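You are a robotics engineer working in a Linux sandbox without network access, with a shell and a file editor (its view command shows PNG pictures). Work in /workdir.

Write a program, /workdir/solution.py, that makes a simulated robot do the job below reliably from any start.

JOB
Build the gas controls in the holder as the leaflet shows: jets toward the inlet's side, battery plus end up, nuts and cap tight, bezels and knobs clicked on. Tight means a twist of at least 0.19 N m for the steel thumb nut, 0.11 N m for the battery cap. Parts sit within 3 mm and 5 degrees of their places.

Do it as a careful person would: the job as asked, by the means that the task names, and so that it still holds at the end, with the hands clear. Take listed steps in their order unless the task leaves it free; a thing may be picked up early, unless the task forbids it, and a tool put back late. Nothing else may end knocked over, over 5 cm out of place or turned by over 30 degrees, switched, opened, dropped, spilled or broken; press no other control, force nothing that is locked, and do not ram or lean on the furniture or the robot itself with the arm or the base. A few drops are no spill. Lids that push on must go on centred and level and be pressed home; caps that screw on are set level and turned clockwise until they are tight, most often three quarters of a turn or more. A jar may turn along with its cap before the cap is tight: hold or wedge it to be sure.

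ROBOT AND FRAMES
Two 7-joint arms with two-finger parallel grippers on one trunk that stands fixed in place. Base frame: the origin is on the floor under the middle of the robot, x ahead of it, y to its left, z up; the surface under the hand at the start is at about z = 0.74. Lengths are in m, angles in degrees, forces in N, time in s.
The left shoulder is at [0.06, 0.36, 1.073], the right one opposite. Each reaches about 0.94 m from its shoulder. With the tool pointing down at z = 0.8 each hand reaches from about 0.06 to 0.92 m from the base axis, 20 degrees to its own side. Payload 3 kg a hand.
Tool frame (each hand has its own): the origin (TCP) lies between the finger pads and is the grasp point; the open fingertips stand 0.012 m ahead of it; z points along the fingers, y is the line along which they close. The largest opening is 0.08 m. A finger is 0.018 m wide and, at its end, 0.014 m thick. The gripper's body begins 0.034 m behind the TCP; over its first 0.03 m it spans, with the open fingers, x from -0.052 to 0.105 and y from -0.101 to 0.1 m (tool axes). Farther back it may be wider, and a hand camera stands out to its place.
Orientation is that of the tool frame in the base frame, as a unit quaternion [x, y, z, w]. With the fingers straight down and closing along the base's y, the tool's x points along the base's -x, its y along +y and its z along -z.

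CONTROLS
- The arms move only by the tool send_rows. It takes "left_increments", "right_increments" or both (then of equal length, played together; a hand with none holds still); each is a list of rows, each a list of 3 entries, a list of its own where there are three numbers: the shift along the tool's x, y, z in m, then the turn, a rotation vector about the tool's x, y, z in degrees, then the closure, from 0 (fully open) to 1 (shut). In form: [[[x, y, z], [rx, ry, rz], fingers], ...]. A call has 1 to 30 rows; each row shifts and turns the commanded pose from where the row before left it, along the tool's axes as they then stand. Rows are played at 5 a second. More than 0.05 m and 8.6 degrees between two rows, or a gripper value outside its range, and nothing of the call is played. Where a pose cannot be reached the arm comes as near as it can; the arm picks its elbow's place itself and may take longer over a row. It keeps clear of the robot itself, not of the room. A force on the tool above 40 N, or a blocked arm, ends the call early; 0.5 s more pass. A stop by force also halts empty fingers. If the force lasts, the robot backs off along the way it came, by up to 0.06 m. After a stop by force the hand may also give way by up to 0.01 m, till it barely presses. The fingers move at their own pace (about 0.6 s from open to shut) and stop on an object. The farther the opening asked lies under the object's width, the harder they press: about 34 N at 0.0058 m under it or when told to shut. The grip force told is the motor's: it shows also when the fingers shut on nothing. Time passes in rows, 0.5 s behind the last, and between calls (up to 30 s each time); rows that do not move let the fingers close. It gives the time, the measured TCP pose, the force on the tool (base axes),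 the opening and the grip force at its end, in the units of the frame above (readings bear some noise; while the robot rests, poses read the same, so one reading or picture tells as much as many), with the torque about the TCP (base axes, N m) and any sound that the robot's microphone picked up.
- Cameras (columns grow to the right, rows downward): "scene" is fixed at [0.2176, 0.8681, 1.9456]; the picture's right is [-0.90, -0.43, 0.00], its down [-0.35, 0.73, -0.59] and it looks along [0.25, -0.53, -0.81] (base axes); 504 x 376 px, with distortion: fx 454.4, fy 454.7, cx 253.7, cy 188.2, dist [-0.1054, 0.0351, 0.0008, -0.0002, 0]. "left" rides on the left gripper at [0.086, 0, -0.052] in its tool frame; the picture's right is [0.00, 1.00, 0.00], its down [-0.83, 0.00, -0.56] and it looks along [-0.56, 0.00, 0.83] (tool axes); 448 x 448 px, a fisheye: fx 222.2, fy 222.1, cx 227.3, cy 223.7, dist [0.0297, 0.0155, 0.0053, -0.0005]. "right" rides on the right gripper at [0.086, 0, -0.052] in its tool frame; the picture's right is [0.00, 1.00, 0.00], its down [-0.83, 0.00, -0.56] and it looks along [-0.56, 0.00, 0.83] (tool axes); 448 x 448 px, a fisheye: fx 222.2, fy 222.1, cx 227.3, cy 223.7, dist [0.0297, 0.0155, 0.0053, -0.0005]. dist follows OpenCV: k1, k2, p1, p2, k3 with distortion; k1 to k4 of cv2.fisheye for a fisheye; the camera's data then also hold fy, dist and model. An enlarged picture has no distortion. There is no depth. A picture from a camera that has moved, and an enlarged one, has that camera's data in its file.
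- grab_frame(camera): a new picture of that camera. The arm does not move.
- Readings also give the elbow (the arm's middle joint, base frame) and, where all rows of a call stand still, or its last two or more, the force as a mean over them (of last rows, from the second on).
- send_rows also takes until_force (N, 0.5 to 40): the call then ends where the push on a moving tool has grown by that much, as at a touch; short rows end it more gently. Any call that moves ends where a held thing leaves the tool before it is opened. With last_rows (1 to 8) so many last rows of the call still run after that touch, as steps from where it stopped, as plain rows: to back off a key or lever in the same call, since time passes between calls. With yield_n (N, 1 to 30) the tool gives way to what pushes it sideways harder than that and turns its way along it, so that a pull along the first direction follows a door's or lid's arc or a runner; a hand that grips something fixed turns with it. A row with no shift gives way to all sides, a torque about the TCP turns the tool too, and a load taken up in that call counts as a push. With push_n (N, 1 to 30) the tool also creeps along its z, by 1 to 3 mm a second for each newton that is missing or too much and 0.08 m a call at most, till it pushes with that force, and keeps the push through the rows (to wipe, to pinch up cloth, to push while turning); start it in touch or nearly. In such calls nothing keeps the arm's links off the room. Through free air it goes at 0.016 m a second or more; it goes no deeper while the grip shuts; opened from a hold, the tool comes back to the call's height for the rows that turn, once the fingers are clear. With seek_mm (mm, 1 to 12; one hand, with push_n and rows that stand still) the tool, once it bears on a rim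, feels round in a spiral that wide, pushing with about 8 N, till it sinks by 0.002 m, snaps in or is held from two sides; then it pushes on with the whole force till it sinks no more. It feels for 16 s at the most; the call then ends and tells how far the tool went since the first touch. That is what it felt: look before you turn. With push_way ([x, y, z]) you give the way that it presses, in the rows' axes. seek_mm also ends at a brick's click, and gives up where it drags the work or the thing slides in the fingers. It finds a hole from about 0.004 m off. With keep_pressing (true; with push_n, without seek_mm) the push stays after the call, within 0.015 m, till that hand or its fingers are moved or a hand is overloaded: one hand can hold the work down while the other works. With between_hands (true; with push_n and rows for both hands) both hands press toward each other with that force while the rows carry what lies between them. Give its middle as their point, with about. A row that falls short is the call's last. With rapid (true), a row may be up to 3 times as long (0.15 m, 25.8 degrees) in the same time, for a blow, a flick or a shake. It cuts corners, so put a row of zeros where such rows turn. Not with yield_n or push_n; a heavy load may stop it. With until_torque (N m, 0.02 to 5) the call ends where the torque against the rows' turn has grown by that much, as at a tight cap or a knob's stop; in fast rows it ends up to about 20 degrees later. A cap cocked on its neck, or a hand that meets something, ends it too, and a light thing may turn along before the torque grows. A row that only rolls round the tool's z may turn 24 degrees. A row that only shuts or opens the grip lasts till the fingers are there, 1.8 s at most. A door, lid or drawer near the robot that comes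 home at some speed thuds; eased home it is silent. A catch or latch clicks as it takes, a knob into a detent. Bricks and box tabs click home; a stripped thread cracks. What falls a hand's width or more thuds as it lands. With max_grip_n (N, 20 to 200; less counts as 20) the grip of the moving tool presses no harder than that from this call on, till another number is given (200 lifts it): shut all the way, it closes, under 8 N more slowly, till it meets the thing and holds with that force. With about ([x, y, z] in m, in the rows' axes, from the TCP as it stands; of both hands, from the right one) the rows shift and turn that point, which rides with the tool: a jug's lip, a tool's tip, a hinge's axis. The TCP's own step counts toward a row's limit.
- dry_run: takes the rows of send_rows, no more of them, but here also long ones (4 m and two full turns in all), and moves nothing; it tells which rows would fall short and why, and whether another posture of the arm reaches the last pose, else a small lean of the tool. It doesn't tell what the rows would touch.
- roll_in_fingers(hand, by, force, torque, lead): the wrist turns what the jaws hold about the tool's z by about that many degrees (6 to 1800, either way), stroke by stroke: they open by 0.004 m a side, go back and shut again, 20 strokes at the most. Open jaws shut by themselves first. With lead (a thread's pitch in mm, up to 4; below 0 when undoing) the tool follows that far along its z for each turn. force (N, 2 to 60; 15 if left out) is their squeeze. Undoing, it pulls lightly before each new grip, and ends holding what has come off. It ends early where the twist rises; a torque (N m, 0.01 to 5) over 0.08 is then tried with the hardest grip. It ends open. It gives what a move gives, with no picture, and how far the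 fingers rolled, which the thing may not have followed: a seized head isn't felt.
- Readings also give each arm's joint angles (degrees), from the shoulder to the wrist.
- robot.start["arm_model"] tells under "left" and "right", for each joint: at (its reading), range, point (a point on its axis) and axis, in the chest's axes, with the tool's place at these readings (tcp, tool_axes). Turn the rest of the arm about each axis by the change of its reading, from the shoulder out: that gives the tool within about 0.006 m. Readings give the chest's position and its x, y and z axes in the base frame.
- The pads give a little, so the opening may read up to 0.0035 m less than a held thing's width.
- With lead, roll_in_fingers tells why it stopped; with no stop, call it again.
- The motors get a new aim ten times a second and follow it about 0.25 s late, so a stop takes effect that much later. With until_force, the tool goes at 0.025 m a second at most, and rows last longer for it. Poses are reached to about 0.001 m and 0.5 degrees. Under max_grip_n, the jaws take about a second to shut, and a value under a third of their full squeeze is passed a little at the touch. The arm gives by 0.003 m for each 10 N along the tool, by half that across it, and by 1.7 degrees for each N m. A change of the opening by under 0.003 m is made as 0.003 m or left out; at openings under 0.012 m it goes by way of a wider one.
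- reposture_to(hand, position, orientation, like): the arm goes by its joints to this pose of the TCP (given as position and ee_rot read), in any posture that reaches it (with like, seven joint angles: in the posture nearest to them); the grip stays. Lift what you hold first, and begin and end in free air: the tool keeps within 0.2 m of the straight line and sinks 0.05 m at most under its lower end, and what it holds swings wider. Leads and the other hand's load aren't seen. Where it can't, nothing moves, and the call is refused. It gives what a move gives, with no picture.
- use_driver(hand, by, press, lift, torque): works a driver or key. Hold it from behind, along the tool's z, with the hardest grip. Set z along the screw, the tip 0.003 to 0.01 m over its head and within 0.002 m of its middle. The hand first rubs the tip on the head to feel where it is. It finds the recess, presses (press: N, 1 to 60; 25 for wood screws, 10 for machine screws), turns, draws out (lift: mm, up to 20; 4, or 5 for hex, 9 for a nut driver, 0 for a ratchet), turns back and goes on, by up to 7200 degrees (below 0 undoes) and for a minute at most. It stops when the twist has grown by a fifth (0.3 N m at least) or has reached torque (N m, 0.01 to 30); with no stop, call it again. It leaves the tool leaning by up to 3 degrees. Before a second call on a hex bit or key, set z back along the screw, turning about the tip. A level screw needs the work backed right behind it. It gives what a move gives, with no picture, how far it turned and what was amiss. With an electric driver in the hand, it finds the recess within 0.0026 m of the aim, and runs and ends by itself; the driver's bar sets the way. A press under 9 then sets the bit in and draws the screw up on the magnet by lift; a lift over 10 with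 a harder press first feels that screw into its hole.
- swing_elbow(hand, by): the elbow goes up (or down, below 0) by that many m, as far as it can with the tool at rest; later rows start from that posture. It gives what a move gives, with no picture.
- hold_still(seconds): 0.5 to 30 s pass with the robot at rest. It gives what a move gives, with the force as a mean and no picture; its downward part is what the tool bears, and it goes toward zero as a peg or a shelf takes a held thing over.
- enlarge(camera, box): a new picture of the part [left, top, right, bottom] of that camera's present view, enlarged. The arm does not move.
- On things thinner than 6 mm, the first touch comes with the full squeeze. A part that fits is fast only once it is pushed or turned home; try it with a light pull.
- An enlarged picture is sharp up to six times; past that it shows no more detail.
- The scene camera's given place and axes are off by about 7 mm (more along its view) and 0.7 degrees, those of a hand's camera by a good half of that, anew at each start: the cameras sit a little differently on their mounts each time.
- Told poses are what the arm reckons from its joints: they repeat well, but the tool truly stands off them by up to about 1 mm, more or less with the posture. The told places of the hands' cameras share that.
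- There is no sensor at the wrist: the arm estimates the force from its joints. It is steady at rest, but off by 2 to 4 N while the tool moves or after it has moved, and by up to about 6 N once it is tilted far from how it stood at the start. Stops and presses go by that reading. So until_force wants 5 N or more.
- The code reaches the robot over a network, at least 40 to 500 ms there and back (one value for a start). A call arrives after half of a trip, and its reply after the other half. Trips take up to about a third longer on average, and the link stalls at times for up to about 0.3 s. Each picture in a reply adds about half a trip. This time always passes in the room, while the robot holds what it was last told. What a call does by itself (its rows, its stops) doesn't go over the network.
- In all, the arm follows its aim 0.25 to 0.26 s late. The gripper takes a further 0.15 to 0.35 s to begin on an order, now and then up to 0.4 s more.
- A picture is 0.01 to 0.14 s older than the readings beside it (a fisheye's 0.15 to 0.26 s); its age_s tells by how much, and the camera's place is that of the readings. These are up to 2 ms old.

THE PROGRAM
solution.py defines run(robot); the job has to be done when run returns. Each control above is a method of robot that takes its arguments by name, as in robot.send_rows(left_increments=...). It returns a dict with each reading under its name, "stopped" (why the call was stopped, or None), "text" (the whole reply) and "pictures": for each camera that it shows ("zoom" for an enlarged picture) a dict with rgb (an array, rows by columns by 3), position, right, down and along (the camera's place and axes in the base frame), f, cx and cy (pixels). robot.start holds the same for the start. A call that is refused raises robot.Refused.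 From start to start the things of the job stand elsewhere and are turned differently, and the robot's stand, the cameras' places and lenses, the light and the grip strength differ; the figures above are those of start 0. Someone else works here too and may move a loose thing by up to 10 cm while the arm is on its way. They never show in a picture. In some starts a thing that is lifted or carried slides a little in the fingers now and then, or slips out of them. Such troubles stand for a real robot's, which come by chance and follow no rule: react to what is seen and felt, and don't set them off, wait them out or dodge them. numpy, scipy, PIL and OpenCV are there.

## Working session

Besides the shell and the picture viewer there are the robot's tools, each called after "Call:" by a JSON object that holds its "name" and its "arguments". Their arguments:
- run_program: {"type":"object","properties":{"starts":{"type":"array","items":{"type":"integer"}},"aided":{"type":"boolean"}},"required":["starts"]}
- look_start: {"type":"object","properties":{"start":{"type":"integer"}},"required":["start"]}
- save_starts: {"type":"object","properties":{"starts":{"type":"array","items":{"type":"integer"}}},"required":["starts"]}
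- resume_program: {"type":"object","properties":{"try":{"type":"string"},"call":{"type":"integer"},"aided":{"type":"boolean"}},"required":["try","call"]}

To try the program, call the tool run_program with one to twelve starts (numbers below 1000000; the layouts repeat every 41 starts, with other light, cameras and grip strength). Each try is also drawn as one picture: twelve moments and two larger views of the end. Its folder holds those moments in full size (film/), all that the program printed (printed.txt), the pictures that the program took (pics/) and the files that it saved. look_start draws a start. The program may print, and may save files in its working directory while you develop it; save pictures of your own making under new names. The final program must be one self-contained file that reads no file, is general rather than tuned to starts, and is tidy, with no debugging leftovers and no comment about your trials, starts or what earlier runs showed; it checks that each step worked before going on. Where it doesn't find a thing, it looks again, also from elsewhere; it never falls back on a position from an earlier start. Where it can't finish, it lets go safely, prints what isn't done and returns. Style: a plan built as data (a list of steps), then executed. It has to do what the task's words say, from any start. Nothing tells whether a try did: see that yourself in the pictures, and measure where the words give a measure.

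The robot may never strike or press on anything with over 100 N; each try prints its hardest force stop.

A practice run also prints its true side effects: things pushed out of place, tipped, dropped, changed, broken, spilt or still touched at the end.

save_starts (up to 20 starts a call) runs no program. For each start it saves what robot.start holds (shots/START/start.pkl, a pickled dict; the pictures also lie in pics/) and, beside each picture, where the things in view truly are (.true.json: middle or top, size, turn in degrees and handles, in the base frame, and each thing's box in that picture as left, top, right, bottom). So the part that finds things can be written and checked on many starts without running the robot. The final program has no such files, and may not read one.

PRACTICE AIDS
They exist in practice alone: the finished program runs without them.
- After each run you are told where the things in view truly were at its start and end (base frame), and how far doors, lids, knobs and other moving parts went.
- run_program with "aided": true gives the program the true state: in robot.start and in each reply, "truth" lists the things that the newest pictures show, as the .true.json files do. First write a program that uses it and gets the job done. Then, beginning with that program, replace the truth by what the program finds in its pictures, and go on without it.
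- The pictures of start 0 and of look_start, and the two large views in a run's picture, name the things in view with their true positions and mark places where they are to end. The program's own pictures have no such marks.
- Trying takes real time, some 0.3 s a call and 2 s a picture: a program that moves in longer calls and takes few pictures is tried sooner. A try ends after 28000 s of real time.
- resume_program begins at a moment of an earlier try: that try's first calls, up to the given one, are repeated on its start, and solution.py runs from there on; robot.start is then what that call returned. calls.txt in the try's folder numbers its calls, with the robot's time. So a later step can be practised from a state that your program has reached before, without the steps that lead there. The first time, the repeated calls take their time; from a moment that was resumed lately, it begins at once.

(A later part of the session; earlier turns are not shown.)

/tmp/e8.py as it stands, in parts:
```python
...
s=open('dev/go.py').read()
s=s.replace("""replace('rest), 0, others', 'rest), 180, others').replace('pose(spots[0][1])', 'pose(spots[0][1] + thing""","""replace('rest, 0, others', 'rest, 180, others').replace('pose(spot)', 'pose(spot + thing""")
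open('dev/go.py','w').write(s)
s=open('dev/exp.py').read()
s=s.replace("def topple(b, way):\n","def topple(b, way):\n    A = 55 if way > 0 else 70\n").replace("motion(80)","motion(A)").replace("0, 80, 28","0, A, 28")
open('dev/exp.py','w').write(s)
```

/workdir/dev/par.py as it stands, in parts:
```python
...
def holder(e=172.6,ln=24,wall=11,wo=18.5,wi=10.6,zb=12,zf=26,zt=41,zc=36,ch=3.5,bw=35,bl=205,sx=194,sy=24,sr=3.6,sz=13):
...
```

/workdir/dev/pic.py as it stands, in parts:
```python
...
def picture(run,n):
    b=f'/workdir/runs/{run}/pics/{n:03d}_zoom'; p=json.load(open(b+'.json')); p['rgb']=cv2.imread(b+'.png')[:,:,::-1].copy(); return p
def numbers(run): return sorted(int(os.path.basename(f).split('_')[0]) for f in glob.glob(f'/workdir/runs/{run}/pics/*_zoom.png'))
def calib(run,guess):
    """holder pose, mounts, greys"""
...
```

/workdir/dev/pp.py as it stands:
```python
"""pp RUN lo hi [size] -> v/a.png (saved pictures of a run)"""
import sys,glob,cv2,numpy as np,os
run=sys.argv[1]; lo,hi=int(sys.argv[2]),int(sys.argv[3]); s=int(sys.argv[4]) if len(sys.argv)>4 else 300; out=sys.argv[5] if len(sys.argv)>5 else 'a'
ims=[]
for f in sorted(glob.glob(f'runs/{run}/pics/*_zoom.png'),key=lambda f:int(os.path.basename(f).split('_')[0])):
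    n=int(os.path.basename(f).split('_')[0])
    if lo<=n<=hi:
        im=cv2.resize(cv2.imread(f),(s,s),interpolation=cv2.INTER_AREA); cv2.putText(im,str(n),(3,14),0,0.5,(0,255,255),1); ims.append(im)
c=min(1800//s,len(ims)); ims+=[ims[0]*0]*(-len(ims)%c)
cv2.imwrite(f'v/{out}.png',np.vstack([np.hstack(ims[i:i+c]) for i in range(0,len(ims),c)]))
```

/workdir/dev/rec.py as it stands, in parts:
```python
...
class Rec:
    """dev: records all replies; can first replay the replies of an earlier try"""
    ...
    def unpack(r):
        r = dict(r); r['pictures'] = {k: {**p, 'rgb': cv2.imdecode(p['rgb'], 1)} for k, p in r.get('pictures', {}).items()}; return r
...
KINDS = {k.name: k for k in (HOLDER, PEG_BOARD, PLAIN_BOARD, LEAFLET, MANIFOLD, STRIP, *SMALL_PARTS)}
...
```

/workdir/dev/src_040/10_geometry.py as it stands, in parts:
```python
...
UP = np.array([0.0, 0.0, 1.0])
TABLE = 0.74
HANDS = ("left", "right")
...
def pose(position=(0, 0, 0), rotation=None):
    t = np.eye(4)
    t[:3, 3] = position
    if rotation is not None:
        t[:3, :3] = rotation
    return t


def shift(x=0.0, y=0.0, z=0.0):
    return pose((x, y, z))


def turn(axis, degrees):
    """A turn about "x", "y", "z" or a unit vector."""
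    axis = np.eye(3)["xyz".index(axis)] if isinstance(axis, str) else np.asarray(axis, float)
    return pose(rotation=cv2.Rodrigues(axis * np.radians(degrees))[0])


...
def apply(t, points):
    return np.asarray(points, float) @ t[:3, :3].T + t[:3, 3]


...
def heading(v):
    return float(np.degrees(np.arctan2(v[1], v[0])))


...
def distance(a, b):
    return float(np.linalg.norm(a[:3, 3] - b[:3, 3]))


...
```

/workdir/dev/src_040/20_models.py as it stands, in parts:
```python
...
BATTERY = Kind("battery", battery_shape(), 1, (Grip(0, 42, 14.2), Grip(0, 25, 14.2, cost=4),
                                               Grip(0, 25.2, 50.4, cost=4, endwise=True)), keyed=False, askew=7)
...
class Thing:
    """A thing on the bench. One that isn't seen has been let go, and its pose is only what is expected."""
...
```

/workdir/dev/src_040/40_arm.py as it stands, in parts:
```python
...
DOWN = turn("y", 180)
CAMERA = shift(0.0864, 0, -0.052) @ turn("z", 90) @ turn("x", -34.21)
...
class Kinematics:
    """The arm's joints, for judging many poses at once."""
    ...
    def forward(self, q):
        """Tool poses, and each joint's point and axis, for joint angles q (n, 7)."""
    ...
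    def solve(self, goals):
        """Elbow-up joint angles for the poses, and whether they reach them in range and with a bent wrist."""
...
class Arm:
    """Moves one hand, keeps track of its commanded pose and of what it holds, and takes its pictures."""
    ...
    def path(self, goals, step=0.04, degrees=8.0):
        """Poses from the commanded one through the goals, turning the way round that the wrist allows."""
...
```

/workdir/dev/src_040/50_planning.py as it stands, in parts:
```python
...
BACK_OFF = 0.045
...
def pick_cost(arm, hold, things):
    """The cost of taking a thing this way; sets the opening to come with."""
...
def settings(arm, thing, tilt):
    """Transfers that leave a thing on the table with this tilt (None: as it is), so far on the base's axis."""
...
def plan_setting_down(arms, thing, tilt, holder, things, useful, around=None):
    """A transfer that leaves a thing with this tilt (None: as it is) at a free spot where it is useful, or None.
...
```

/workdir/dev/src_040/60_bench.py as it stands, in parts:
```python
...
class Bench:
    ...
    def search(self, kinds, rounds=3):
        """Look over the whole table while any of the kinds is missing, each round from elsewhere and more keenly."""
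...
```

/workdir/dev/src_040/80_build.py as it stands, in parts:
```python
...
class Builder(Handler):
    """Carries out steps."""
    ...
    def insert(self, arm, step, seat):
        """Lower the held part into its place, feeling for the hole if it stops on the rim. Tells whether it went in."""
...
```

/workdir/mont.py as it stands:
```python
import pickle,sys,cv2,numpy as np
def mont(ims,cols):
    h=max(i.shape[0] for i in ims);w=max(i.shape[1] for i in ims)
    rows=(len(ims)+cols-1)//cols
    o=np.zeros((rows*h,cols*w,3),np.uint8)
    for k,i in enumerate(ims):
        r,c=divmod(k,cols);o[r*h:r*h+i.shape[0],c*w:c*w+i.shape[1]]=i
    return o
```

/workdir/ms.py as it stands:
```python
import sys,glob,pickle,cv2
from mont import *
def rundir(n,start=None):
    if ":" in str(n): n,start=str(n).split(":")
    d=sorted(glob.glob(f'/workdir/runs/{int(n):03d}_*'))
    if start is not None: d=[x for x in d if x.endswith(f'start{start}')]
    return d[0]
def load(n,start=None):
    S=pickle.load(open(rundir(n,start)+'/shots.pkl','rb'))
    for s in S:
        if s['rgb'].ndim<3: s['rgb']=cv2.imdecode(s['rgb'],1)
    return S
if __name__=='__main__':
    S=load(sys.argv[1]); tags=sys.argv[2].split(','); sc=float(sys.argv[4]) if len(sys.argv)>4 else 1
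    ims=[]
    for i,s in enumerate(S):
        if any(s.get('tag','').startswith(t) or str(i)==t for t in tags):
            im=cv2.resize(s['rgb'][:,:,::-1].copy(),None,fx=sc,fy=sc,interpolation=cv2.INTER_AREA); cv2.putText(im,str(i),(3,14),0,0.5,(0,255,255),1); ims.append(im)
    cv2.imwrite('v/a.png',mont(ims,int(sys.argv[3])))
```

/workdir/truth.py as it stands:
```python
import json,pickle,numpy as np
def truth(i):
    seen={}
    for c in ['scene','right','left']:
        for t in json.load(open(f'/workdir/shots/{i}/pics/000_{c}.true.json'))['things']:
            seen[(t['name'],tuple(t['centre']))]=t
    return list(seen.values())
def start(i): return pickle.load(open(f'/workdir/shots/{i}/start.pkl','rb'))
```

View /workdir/v/b.png

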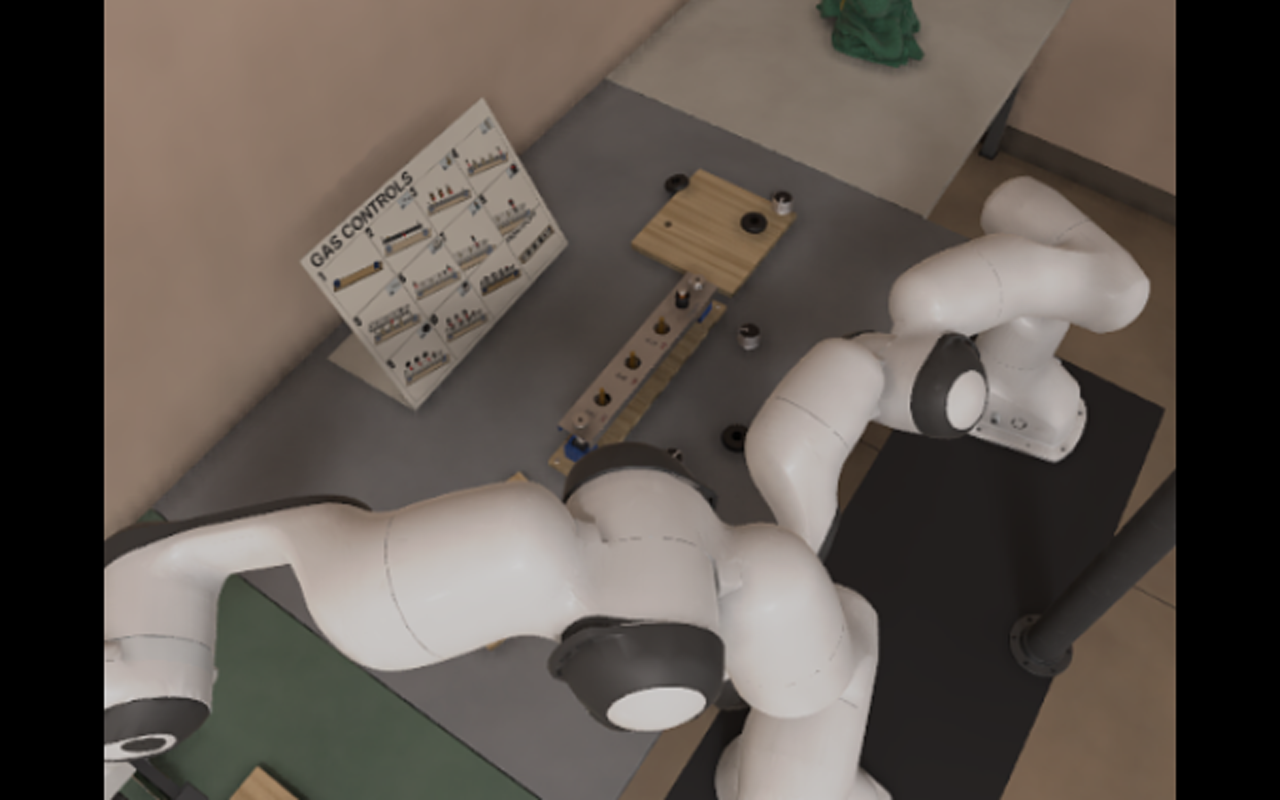

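```bash
cd /workdir && cat > dev/tk.py <<'E'
from dv import *
import re
out=[]
for f in sorted(glob.glob('runs/03[5-7]*/log.pkl')+glob.glob('runs/040*/log.pkl')):
    log=pickle.load(open(f,'rb')); st=Rec.unpack(log[0][2]); K={h:Kinematics(st,h) for h in HANDS}
    for n,(name,k,r) in enumerate(log):
        if name!='send_rows': continue
        h='left' if 'left_increments' in k else 'right'; o='right' if h=='left' else 'left'
        if r[h+'_position'][1]*(1 if h=='left' else -1)>0.05: continue
        m=re.search(r'meet the other arm; short by ([\d.]+)',r['text'])
        q=np.radians([r[h+'_joint angles']]); t,p,a=K[h].forward(q); _,po,_=K[o].forward(np.radians([r[o+'_joint angles']]))
        out.append((f[5:17],n,h,float(m[1]) if m else -1,t[0],p[0],po[0],np.degrees(q[0])))
pickle.dump(out,open('dev/meet.pkl','wb'))
E
(time ./py dev/tk.py) 2>&1 | grep real &
cat > dev/t40b.py <<'E'
sys_path=__import__('sys').path.insert(0,'/workdir/dev')
from pic import *
import time
class R: start=pickle.load(open('/workdir/shots/40/start.pkl','rb')); Refused=RuntimeError
b=Builder(R); b.things=[Thing(KINDS[k],at,l) for k,at,l in pickle.load(open('dev/things40.pkl','rb')) if k not in('strip','manifold')]; b.holder=b.things[0]
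run='041_start40'; cal=calib(run,None)
ns=numbers(run)[-12:]; print([(n,round(picture(run,n)['f'])) for n in ns])
bat=Thing(BATTERY,pose((0.927,-0.129,TABLE)))
for th in (bat,Thing(BATTERY,pose((0.927,-0.129,TABLE+0.0503))@turn('x',180))):
    print('tilt',th.tilt)
    for arm in b.arms:
        for tilt in (0,90,None):
            tr=settings(arm,th,tilt); c=[(pick_cost(arm,t.hold,b.things),t) for t in tr[:600]]; ok=[x for x in c if x[0]<np.inf]
            print(arm.hand,tilt,len(tr),len(ok),sorted(round(x[0],1) for x in ok)[:5])
    t=time.time(); print(plan_setting_down(b.arms,th,0 if th.tilt<90 else 90,b.holder.at,b.things,lambda m:True) is not None,time.time()-t)
E
./py dev/t40b.py; wait; python3 dev/pp.py 041_start40 797 830 300 a; python3 dev/pp.py 041_start39 740 830 300 b
```

```text
[(804, 498), (805, 1344), (807, 1464), (809, 498), (810, 1344), (812, 1469), (815, 498), (816, 1344), (818, 1467), (820, 498), (821, 1344), (823, 1467)]
tilt 0.0
left 0 0 0 []
left 90 0 0 []
left None 0 0 []
right 0 2 0 []
right 90 0 0 []
right None 2 0 []
False 0.5826177597045898
tilt 180.0
left 0 0 0 []
left 90 0 0 []
left None 0 0 []
right 0 0 0 []
right 90 0 0 []
right None 0 0 []
False 0.34871840476989746
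real	0m18.268s
```

View /workdir/v/a.png

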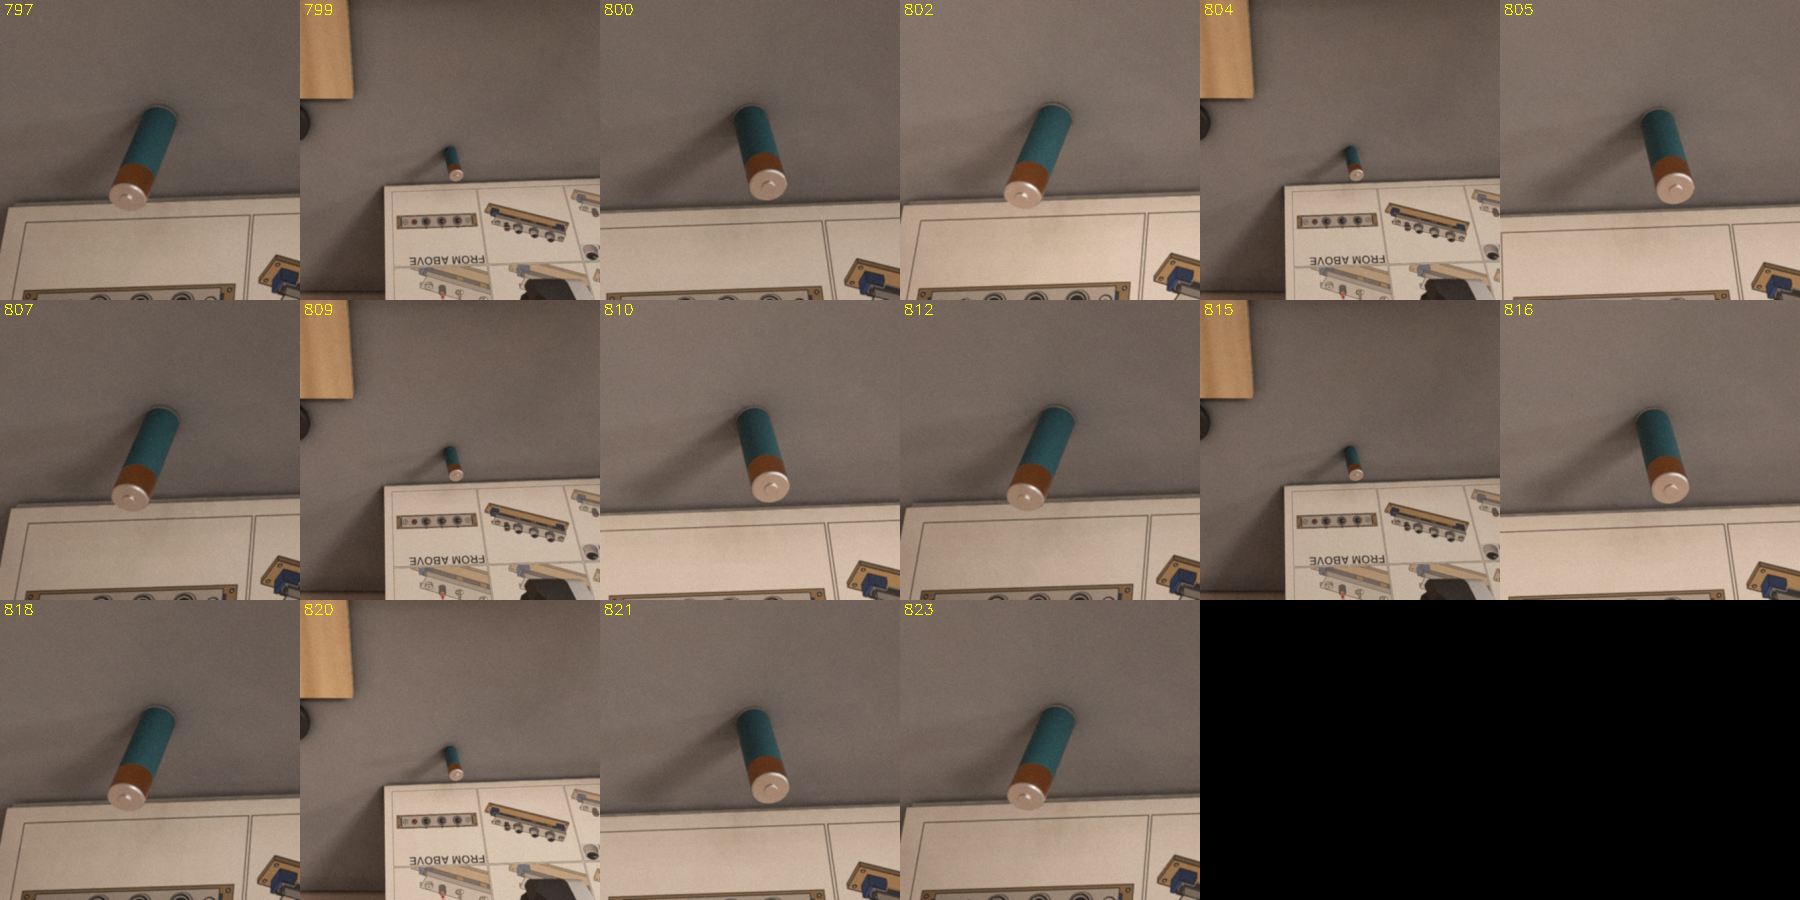

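View /workdir/v/b.png

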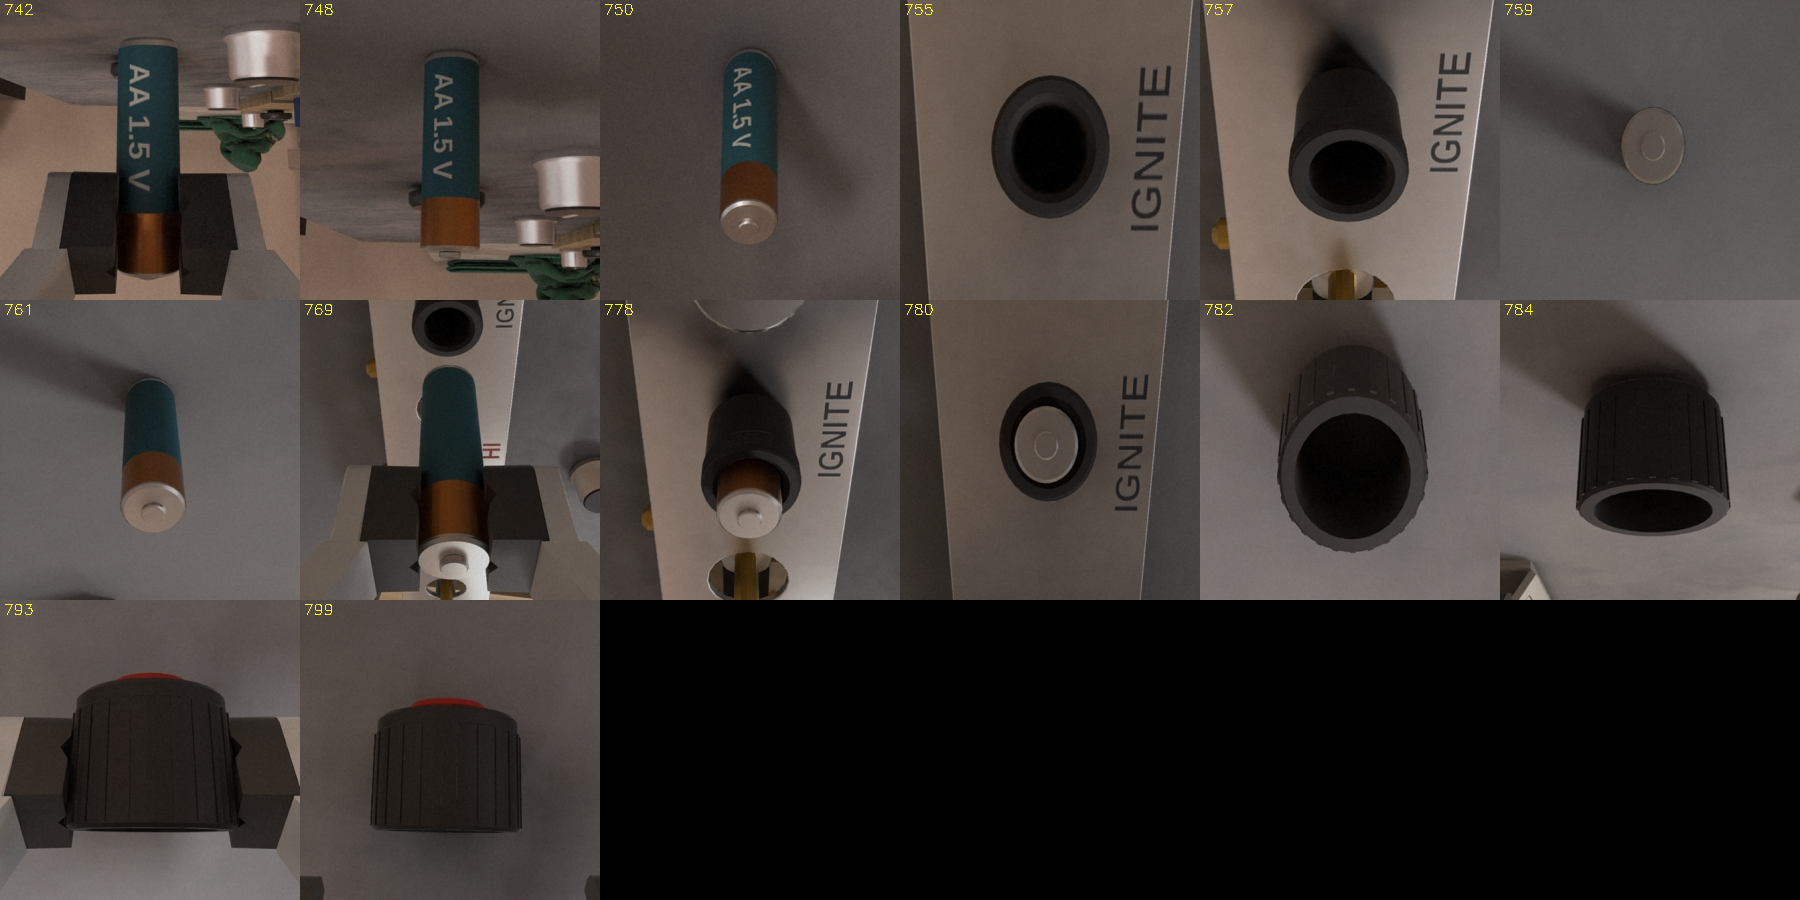

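```bash
cd /workdir && cat > dev/t40c.py <<'E'
from dv import *
class R: start=pickle.load(open('/workdir/shots/40/start.pkl','rb')); Refused=RuntimeError
arm=Arm(R,'right'); K=arm.kinematics; print(K.shoulder)
p=np.array([0.927,-0.129,0.785]); az=heading(p-K.shoulder); print(az)
for flip in (0,180):
  print('twist',flip)
  for lean in range(10,95,5):
    row=''
    for d in range(-45,46,15):
        T=pose(p)@turn('z',az+d)@turn('y',-lean)@turn('z',flip)@DOWN
        q,ok=K.solve([T,T@shift(0,0,-BACK_OFF),shift(0,0,0.045)@T]); t=K.forward(q)[0]
        row+=' %s(%4.0f q3 %3.0f q5 %3.0f)'%(''.join('XO'[int(o)] for o in ok),distance(t[0],T)*1000,np.degrees(q[0,3]),np.degrees(q[0,5]))
    print(lean,row)
E
./py dev/t40c.py; cat > dev/tk2.py <<'E'
from dv import *
D=pickle.load(open('dev/meet.pkl','rb'))
def seg(p,a,b):
    d=b-a; s=np.clip((p-a)@d/(d@d),0,1); return np.linalg.norm(p-a-s[:,None]*d,axis=1)
rows=[]
for run,n,h,short,t,p,po,q in D:
    sh=po[0]; col=(sh*(1,1,0)+0.74*UP,sh); pts=np.array([p[3],p[5],p[6],apply(t,(0,0,-0.1)),apply(t,CAMERA[:3,3])])
    rows.append((short,run,n,h,seg(pts,*col),seg(pts,sh,po[3]),t[:3,3],p[5],q))
for r in rows:
    if r[0]>=0: print(r[1],r[2],r[3][0],r[0],'col',r[4].round(3),'upper',r[5].round(3),r[6].round(2),'wrist',r[7].round(2),'q2 %.0f'%r[8][2])
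ok=sorted([r for r in rows if r[0]<0],key=lambda r:r[4][1:3].min())
print(len(ok))
for r in ok[:25]: print('ok',r[1],r[2],r[3][0],'col',r[4].round(3),'upper',r[5].round(3),r[6].round(2),'q2 %.0f'%r[8][2])
v=np.array([r[4][1:3].min() for r in ok]); print([(x,int((v<x).sum())) for x in (0.2,0.22,0.24,0.26,0.28,0.3,0.32)])
E
./py dev/tk2.py
```

```text
[ 0.06   -0.3601  1.073 ]
14.925247230477394
twist 0
10  XXX( 122 q3  45 q5  67) XXX( 115 q3  47 q5  63) XXX( 101 q3  46 q5  61) XXX(  92 q3  45 q5  60) XXX(  93 q3  45 q5  61) XXX( 123 q3  48 q5  63) XXX( 417 q3  31 q5  85)
15  XXX(  89 q3  45 q5  60) XXX( 152 q3  31 q5  64) XXX( 321 q3  31 q5  68) XXX( 213 q3  31 q5  64) XXX( 372 q3  31 q5  71) XXX( 189 q3  58 q5  56) XXX( 394 q3  31 q5  78)
20  XXX(  91 q3  31 q5  60) XXX( 342 q3  31 q5  67) XXX( 317 q3  31 q5  62) XXX( 329 q3  31 q5  61) XXX( 349 q3  31 q5  63) XXX( 157 q3  59 q5  48) XXX( 383 q3  31 q5  73)
25  XXX( 168 q3  31 q5  61) XXX(  78 q3  56 q5  39) XXX( 186 q3  60 q5  38) XOX( 184 q3  60 q5  37) XXX( 173 q3  60 q5  37) XXX(  35 q3  31 q5  47) XXX( 150 q3  31 q5  59)
30  XXX( 317 q3  31 q5  61) XOX( 208 q3  31 q5  49) XOX(  22 q3  38 q5  34) XOX( 174 q3  31 q5  41) XOX(  18 q3  33 q5  35) XOX( 275 q3  31 q5  52) XXX(  41 q3  31 q5  50)
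35  XXX(  59 q3  31 q5  48) XOX(  30 q3  45 q5  32) XOX( 186 q3  31 q5  38) XOO(   9 q3  36 q5  25) XOX( 152 q3  31 q5  36) XOX( 147 q3  31 q5  42) XXX( 124 q3  60 q5  41)
40  XXX(  47 q3  51 q5  39) XOX( 212 q3  31 q5  41) XOO(  80 q3  31 q5  28) XOO(  44 q3  31 q5  23) XOO( 113 q3  31 q5  29) XOX(  14 q3  33 q5  33) XXX( 222 q3  31 q5  51)
45  XOX( 273 q3  31 q5  51) XOO(  12 q3  31 q5  31) XOO(  32 q3  31 q5  21) OXO(   0 q3  34 q5  13) XOO(  32 q3  31 q5  21) XOO( 129 q3  31 q5  34) XOX( 315 q3  31 q5  52)
50  XOX(  30 q3  40 q5  41) XOO( 122 q3  31 q5  31) XOO(  20 q3  31 q5  16) XXX(   0 q3  35 q5   6) XOO(  20 q3  31 q5  16) XOO(   7 q3  33 q5  28) XOX( 105 q3  60 q5  36)
55  XOX( 291 q3  31 q5  48) XOO(  84 q3  31 q5  29) XOO(  37 q3  31 q5  13) XXX(   3 q3  31 q5   1) XOO(  37 q3  31 q5  13) XOO(  45 q3  31 q5  28) XOX(  26 q3  39 q5  42)
60  XOX( 149 q3  31 q5  45) XOO(  56 q3  31 q5  28) XXO(  61 q3  31 q5  11) XXX(  16 q3  31 q5  -5) XXO(  61 q3  31 q5  11) XOO(  58 q3  31 q5  28) XOX( 149 q3  31 q5  45)
65  XOX(  20 q3  34 q5  44) XXO(  53 q3  31 q5  28) XXO(  79 q3  31 q5  11) XXX( 147 q3  31 q5  -5) XXO(  79 q3  31 q5  11) XOO(  53 q3  31 q5  28) XOX( 150 q3  31 q5  45)
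70  XXX(  25 q3  40 q5  47) XXO(  51 q3  31 q5  30) XXX(  87 q3  31 q5  13) XXX( 209 q3  31 q5  -9) XXX(  84 q3  31 q5  13) XXO(  51 q3  31 q5  30) XOX( 217 q3  31 q5  47)
75  XXX( 247 q3  31 q5  48) XXX(  51 q3  31 q5  32) XXX(  98 q3  31 q5  16) XXX( 287 q3  31 q5 -11) XXX(  97 q3  31 q5  16) XXX(  49 q3  31 q5  32) XOX( 102 q3  59 q5  48)
80  XXX( 243 q3  31 q5  50) XXX(  62 q3  31 q5  36) XXX(  47 q3  31 q5  22) XXX(  41 q3  37 q5 -33) XXX(  48 q3  31 q5  22) XXX(  60 q3  31 q5  36) XOX( 239 q3  31 q5  50)
85  XXX( 297 q3  31 q5  52) XXX(  99 q3  31 q5  39) XXX(  21 q3  31 q5  28) XXX( 222 q3  31 q5 -26) XXX(  22 q3  31 q5  28) XXX(  99 q3  31 q5  39) XOX( 233 q3  31 q5  52)
90  XXX(  43 q3  51 q5  61) XXX(  90 q3  31 q5  43) XXX(   0 q3  32 q5  35) XXX( 304 q3  31 q5 -29) XXX( 400 q3  31 q5 -30) XXX(  90 q3  31 q5  43) XXX(  35 q3  31 q5  59)
twist 180
10  XXX( 122 q3  45 q5  67) XXX( 115 q3  47 q5  63) XXX( 101 q3  46 q5  61) XXX(  92 q3  45 q5  60) XXX(  93 q3  45 q5  61) XXX( 123 q3  48 q5  63) XXX( 417 q3  31 q5  85)
15  XXX(  89 q3  45 q5  60) XXX( 166 q3  31 q5  64) XXX( 324 q3  31 q5  68) XXX( 192 q3  31 q5  63) XXX( 373 q3  31 q5  71) XXX( 187 q3  57 q5  56) XXX( 394 q3  31 q5  78)
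20  XXX(  93 q3  31 q5  60) XXX( 360 q3  31 q5  67) XXX( 329 q3  31 q5  63) XXX( 329 q3  31 q5  61) XXX( 349 q3  31 q5  63) XXX( 162 q3  59 q5  48) XXX( 383 q3  31 q5  73)
25  XXX( 146 q3  31 q5  60) XXX(  77 q3  56 q5  39) XXX( 185 q3  60 q5  38) XOX( 187 q3  60 q5  37) XXX( 151 q3  60 q5  36) XXX( 118 q3  59 q5  40) XXX( 201 q3  60 q5  50)
30  XXX( 330 q3  31 q5  62) XOX( 212 q3  31 q5  50) XOX(  29 q3  47 q5  30) XOX( 135 q3  31 q5  39) XXX(  18 q3  34 q5  35) XXX( 277 q3  31 q5  52) XXX(  58 q3  31 q5  51)
35  XXX(  59 q3  31 q5  48) XOX(  22 q3  37 q5  36) XOX( 235 q3  31 q5  40) XOO(   8 q3  33 q5  27) XXX( 156 q3  31 q5  37) XXX( 130 q3  31 q5  42) XXX( 315 q3  31 q5  58)
40  XXX(  56 q3  55 q5  38) XOX(  21 q3  42 q5  30) XOO(  80 q3  31 q5  28) XOO(  44 q3  31 q5  23) XXX(  79 q3  31 q5  28) XOX( 178 q3  31 q5  40) XXX( 244 q3  31 q5  52)
45  XOX( 272 q3  31 q5  51) XOO(   9 q3  31 q5  30) XOO(  32 q3  31 q5  21) OXO(   0 q3  34 q5  13) XXX(  32 q3  31 q5  21) XOX(  54 q3  31 q5  32) XOX( 317 q3  31 q5  52)
50  XOX(  27 q3  38 q5  41) XOO( 122 q3  31 q5  31) XOO(  20 q3  31 q5  16) XXX(   0 q3  35 q5   6) XOX(  20 q3  31 q5  16) XOO(   7 q3  33 q5  28) XOX( 101 q3  60 q5  36)
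55  XOX( 306 q3  31 q5  48) XOO(  84 q3  31 q5  29) XOO(  37 q3  31 q5  13) XXX(   3 q3  31 q5   1) XOO(  37 q3  31 q5  13) XOO(  45 q3  31 q5  28) XOX(  22 q3  35 q5  42)
60  XOX( 149 q3  31 q5  45) XOO(  56 q3  31 q5  28) XXO(  61 q3  31 q5  11) XXX(  15 q3  31 q5  -5) XXO(  61 q3  31 q5  11) XOO(  58 q3  31 q5  28) XOX( 218 q3  31 q5  46)
65  XOX(  18 q3  31 q5  44) XOO(  53 q3  31 q5  28) XXO(  79 q3  31 q5  11) XXX( 152 q3  31 q5  -5) XXO(  79 q3  31 q5  11) XOO(  53 q3  31 q5  28) XOX( 214 q3  31 q5  46)
70  XOX(  25 q3  39 q5  47) XXO(  51 q3  31 q5  30) XXX(  87 q3  31 q5  13) XXX( 217 q3  31 q5  -9) XXX(  84 q3  31 q5  13) XXO(  51 q3  31 q5  30) XOX( 187 q3  31 q5  47)
75  XOX( 233 q3  31 q5  48) XXX(  51 q3  31 q5  32) XXX(  98 q3  31 q5  16) XXX(  66 q3  31 q5 -22) XXX(  98 q3  31 q5  16) XXX(  49 q3  31 q5  32) XOX(  59 q3  56 q5  48)
80  XOX( 243 q3  31 q5  50) XXX(  62 q3  31 q5  36) XXX(  47 q3  31 q5  22) XXX(  41 q3  37 q5 -33) XXX(  48 q3  31 q5  22) XXX(  61 q3  31 q5  36) XOX( 224 q3  31 q5  50)
85  XOX( 270 q3  31 q5  52) XXX(  98 q3  31 q5  39) XXX(  21 q3  31 q5  28) XXX( 222 q3  31 q5 -26) XXX(  22 q3  31 q5  28) XXX(  99 q3  31 q5  39) XOX( 233 q3  31 q5  52)
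90  XXX(  62 q3  56 q5  61) XXX(  34 q3  31 q5  45) XXX(   0 q3  32 q5  35) XXX( 257 q3  60 q5 -46) XXX( 400 q3  31 q5 -30) XXX(  71 q3  31 q5  44) XXX(  37 q3  31 q5  59)
035_start45/ 369 l 0.019 col [0.616 0.264 0.272 0.272 0.368] upper [0.598 0.263 0.303 0.303 0.384] [ 0.29 -0.11  0.87] wrist [ 0.21 -0.14  1.07] q2 53
035_start51/ 899 l 0.016 col [0.51  0.228 0.269 0.269 0.344] upper [0.503 0.221 0.308 0.308 0.362] [ 0.33 -0.18  0.86] wrist [ 0.26 -0.26  1.06] q2 37
035_start60/ 285 r 0.009 col [0.511 0.244 0.281 0.281 0.367] upper [0.51  0.244 0.311 0.311 0.384] [0.36 0.19 0.87] wrist [0.25 0.21 1.06] q2 -3
035_start60/ 286 r 0.022 col [0.511 0.244 0.281 0.281 0.366] upper [0.51  0.244 0.311 0.311 0.383] [0.36 0.19 0.87] wrist [0.25 0.21 1.06] q2 -3
035_start60/ 298 r 0.007 col [0.528 0.25  0.273 0.273 0.361] upper [0.528 0.246 0.3   0.3   0.38 ] [0.37 0.25 0.86] wrist [0.28 0.25 1.07] q2 40
035_start60/ 351 r 0.026 col [0.517 0.259 0.282 0.282 0.38 ] upper [0.517 0.26  0.304 0.304 0.394] [0.32 0.14 0.88] wrist [0.18 0.13 1.05] q2 115
035_start60/ 353 r 0.032 col [0.501 0.253 0.277 0.277 0.375] upper [0.501 0.256 0.309 0.309 0.396] [0.32 0.15 0.85] wrist [0.18 0.14 1.03] q2 118
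035_start60/ 354 r 0.01 col [0.501 0.252 0.276 0.276 0.374] upper [0.501 0.256 0.308 0.308 0.395] [0.32 0.15 0.85] wrist [0.18 0.14 1.03] q2 118
035_start60/ 357 r 0.022 col [0.537 0.271 0.281 0.281 0.378] upper [0.537 0.271 0.302 0.302 0.392] [0.32 0.15 0.88] wrist [0.2  0.13 1.07] q2 132
035_start60/ 359 r 0.031 col [0.518 0.264 0.275 0.275 0.373] upper [0.518 0.266 0.307 0.307 0.394] [0.32 0.16 0.86] wrist [0.2  0.14 1.05] q2 135
035_start60/ 360 r 0.007 col [0.519 0.264 0.275 0.275 0.372] upper [0.519 0.265 0.306 0.306 0.393] [0.32 0.16 0.86] wrist [0.2  0.14 1.05] q2 135
035_start65/ 316 r 0.006 col [0.606 0.268 0.276 0.276 0.367] upper [0.595 0.268 0.31  0.31  0.384] [0.31 0.12 0.86] wrist [0.2  0.13 1.06] q2 44
035_start65/ 453 l 0.031 col [0.632 0.287 0.254 0.254 0.351] upper [0.623 0.286 0.277 0.277 0.371] [ 0.29 -0.18  0.87] wrist [ 0.24 -0.14  1.09] q2 56
035_start65/ 455 l 0.032 col [0.632 0.287 0.254 0.254 0.351] upper [0.623 0.286 0.277 0.277 0.37 ] [ 0.29 -0.18  0.87] wrist [ 0.24 -0.14  1.09] q2 56
036_start93/ 491 l 0.018 col [0.464 0.192 0.248 0.248 0.337] upper [0.463 0.195 0.286 0.286 0.354] [ 0.37 -0.26  0.87] wrist [ 0.22 -0.26  1.04] q2 -6
036_start93/ 497 l 0.007 col [0.415 0.164 0.225 0.225 0.312] upper [0.415 0.211 0.333 0.333 0.372] [ 0.35 -0.27  0.77] wrist [ 0.2  -0.28  0.94] q2 -6
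036_start93/ 498 l 0.01 col [0.415 0.164 0.225 0.225 0.312] upper [0.415 0.211 0.333 0.333 0.372] [ 0.35 -0.27  0.77] wrist [ 0.2  -0.28  0.94] q2 -6
036_start93/ 499 l 0.014 col [0.44  0.162 0.226 0.226 0.312] upper [0.44  0.173 0.282 0.282 0.337] [ 0.35 -0.27  0.85] wrist [ 0.2  -0.28  1.01] q2 -6
036_start93/ 707 r 0.021 col [0.469 0.238 0.242 0.242 0.285] upper [0.469 0.234 0.297 0.297 0.318] [0.29 0.21 0.83] wrist [0.29 0.31 1.04] q2 69
036_start96/ 689 l 0.021 col [0.587 0.246 0.268 0.268 0.357] upper [0.575 0.243 0.298 0.298 0.371] [ 0.29 -0.12  0.87] wrist [ 0.22 -0.18  1.08] q2 47
036_start96/ 691 l 0.031 col [0.588 0.246 0.269 0.269 0.357] upper [0.576 0.244 0.298 0.298 0.372] [ 0.29 -0.12  0.87] wrist [ 0.22 -0.18  1.08] q2 47
036_start98/ 290 r 0.01 col [0.52  0.262 0.258 0.258 0.352] upper [0.517 0.265 0.294 0.294 0.373] [0.33 0.18 0.86] wrist [0.2  0.14 1.04] q2 140
036_start98/ 292 r 0.029 col [0.52  0.263 0.258 0.258 0.352] upper [0.517 0.265 0.294 0.294 0.372] [0.32 0.18 0.86] wrist [0.2  0.14 1.04] q2 140
036_start98/ 295 r 0.015 col [0.558 0.283 0.259 0.259 0.35 ] upper [0.556 0.284 0.289 0.289 0.368] [0.28 0.14 0.87] wrist [0.16 0.09 1.05] q2 125
036_start98/ 297 r 0.03 col [0.558 0.284 0.259 0.259 0.35 ] upper [0.557 0.285 0.289 0.289 0.368] [0.28 0.14 0.87] wrist [0.16 0.09 1.05] q2 125
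037_start101 229 r 0.014 col [0.508 0.209 0.249 0.249 0.336] upper [0.504 0.209 0.287 0.287 0.356] [0.34 0.21 0.86] wrist [0.23 0.24 1.05] q2 20
037_start103 258 r 0.036 col [0.624 0.279 0.26  0.26  0.353] upper [0.611 0.279 0.292 0.292 0.372] [0.31 0.17 0.86] wrist [0.22 0.13 1.06] q2 55
040_start92/ 387 r 0.023 col [0.553 0.266 0.277 0.277 0.371] upper [0.552 0.268 0.31  0.31  0.388] [0.28 0.09 0.86] wrist [0.15 0.11 1.05] q2 129
040_start92/ 390 r 0.021 col [0.521 0.241 0.255 0.255 0.349] upper [0.521 0.247 0.306 0.306 0.377] [0.27 0.11 0.83] wrist [0.14 0.13 1.02] q2 133
040_start92/ 391 r 0.036 col [0.523 0.243 0.257 0.257 0.351] upper [0.522 0.248 0.306 0.306 0.378] [0.27 0.11 0.84] wrist [0.15 0.13 1.02] q2 133
040_start92/ 795 l 0.01 col [0.429 0.175 0.257 0.257 0.336] upper [0.429 0.181 0.298 0.298 0.356] [ 0.32 -0.17  0.86] wrist [ 0.2  -0.25  1.03] q2 124
040_start92/ 797 l 0.027 col [0.42  0.173 0.254 0.254 0.333] upper [0.42  0.189 0.312 0.312 0.364] [ 0.32 -0.18  0.83] wrist [ 0.2  -0.25  1.  ] q2 126
040_start92/ 798 l 0.037 col [0.428 0.171 0.254 0.254 0.334] upper [0.428 0.178 0.297 0.297 0.354] [ 0.32 -0.18  0.86] wrist [ 0.19 -0.25  1.02] q2 123
040_start92/ 799 l 0.037 col [0.428 0.171 0.254 0.254 0.334] upper [0.428 0.178 0.297 0.297 0.354] [ 0.32 -0.18  0.86] wrist [ 0.19 -0.25  1.02] q2 123
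040_start94/ 492 r 0.033 col [0.612 0.269 0.278 0.278 0.371] upper [0.596 0.264 0.297 0.297 0.381] [0.31 0.13 0.89] wrist [0.22 0.15 1.1 ] q2 44
040_start94/ 494 r 0.014 col [0.567 0.239 0.255 0.255 0.346] upper [0.554 0.239 0.295 0.295 0.37 ] [0.31 0.16 0.85] wrist [0.22 0.18 1.05] q2 40
040_start94/ 495 r 0.018 col [0.567 0.239 0.254 0.254 0.346] upper [0.554 0.239 0.296 0.296 0.37 ] [0.31 0.16 0.85] wrist [0.22 0.18 1.05] q2 40
040_start94/ 496 r 0.039 col [0.567 0.239 0.254 0.254 0.346] upper [0.554 0.239 0.296 0.296 0.37 ] [0.31 0.16 0.85] wrist [0.22 0.18 1.05] q2 40
040_start94/ 497 r 0.018 col [0.567 0.239 0.254 0.254 0.346] upper [0.554 0.239 0.296 0.296 0.37 ] [0.31 0.16 0.85] wrist [0.22 0.18 1.05] q2 40
13769
ok 036_start93/ 492 l col [0.425 0.167 0.229 0.229 0.316] upper [0.425 0.198 0.315 0.315 0.361] [ 0.35 -0.27  0.8 ] q2 -6
ok 036_start93/ 496 l col [0.416 0.167 0.229 0.229 0.315] upper [0.416 0.215 0.336 0.336 0.376] [ 0.35 -0.27  0.77] q2 -6
ok 036_start93/ 495 l col [0.416 0.167 0.229 0.229 0.315] upper [0.416 0.216 0.337 0.337 0.376] [ 0.35 -0.27  0.77] q2 -6
ok 036_start93/ 494 l col [0.419 0.168 0.23  0.23  0.317] upper [0.419 0.209 0.329 0.329 0.371] [ 0.35 -0.27  0.78] q2 -6
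ok 037_start101 230 r col [0.456 0.17  0.218 0.218 0.306] upper [0.456 0.193 0.306 0.306 0.355] [0.32 0.23 0.79] q2 18
ok 040_start92/ 796 l col [0.43  0.174 0.256 0.256 0.336] upper [0.43  0.18  0.297 0.297 0.355] [ 0.32 -0.17  0.86] q2 124
ok 035_start45/ 371 l col [0.528 0.202 0.217 0.217 0.312] upper [0.52  0.222 0.314 0.314 0.37 ] [ 0.27 -0.16  0.78] q2 44
ok 035_start60/ 300 r col [0.465 0.215 0.251 0.251 0.337] upper [0.465 0.224 0.313 0.314 0.381] [0.35 0.3  0.8 ] q2 35
ok 036_start93/ 705 r col [0.431 0.216 0.241 0.241 0.285] upper [0.431 0.23  0.323 0.323 0.338] [0.29 0.21 0.79] q2 11
ok 036_start93/ 728 r col [0.451 0.219 0.244 0.244 0.295] upper [0.451 0.231 0.32  0.32  0.338] [0.28 0.17 0.81] q2 18
ok 035_start65/ 318 r col [0.493 0.222 0.235 0.235 0.325] upper [0.492 0.237 0.308 0.308 0.363] [0.29 0.16 0.81] q2 -28
ok 035_start51/ 901 l col [0.473 0.223 0.264 0.264 0.337] upper [0.472 0.246 0.354 0.354 0.392] [ 0.34 -0.19  0.77] q2 34
ok 036_start89/ 374 r col [0.573 0.268 0.225 0.225 0.292] upper [0.568 0.254 0.234 0.234 0.314] [0.28 0.3  0.91] q2 48
ok 036_start89/ 376 r col [0.574 0.268 0.225 0.225 0.294] upper [0.569 0.254 0.234 0.234 0.315] [0.28 0.3  0.91] q2 48
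ok 035_start51/ 900 l col [0.51  0.228 0.269 0.269 0.343] upper [0.503 0.22  0.307 0.307 0.362] [ 0.33 -0.18  0.86] q2 37
ok 037_start103 260 r col [0.566 0.244 0.23  0.23  0.322] upper [0.559 0.256 0.307 0.307 0.372] [0.3  0.2  0.79] q2 48
ok 037_start103 621 l col [0.48  0.234 0.242 0.242 0.341] upper [0.476 0.244 0.298 0.299 0.381] [ 0.35 -0.34  0.81] q2 20
ok 036_start85/ 515 r col [0.462 0.235 0.256 0.256 0.308] upper [0.461 0.247 0.332 0.332 0.356] [0.29 0.17 0.79] q2 16
ok 040_start92/ 388 r col [0.485 0.241 0.256 0.256 0.35 ] upper [0.485 0.266 0.342 0.342 0.402] [0.27 0.11 0.78] q2 138
ok 037_start101 232 r col [0.454 0.246 0.31  0.31  0.394] upper [0.454 0.267 0.38  0.38  0.435] [0.42 0.24 0.79] q2 15
ok 036_start96/ 690 l col [0.588 0.246 0.269 0.269 0.357] upper [0.576 0.244 0.298 0.298 0.372] [ 0.29 -0.12  0.87] q2 47
ok 035_start42/ 273 r col [0.433 0.247 0.315 0.315 0.403] upper [0.433 0.281 0.395 0.395 0.452] [0.44 0.31 0.77] q2 7
ok 035_start42/ 274 r col [0.434 0.248 0.316 0.316 0.405] upper [0.434 0.282 0.396 0.396 0.453] [0.45 0.31 0.77] q2 7
ok 035_start65/ 870 r col [0.487 0.249 0.288 0.288 0.364] upper [0.487 0.27  0.374 0.374 0.416] [0.34 0.15 0.77] q2 24
ok 035_start65/ 869 r col [0.487 0.25  0.29  0.29  0.365] upper [0.487 0.271 0.374 0.374 0.417] [0.34 0.15 0.77] q2 24
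[(0.2, 6), (0.22, 10), (0.24, 18), (0.26, 51), (0.28, 76), (0.3, 139), (0.32, 218)]
```

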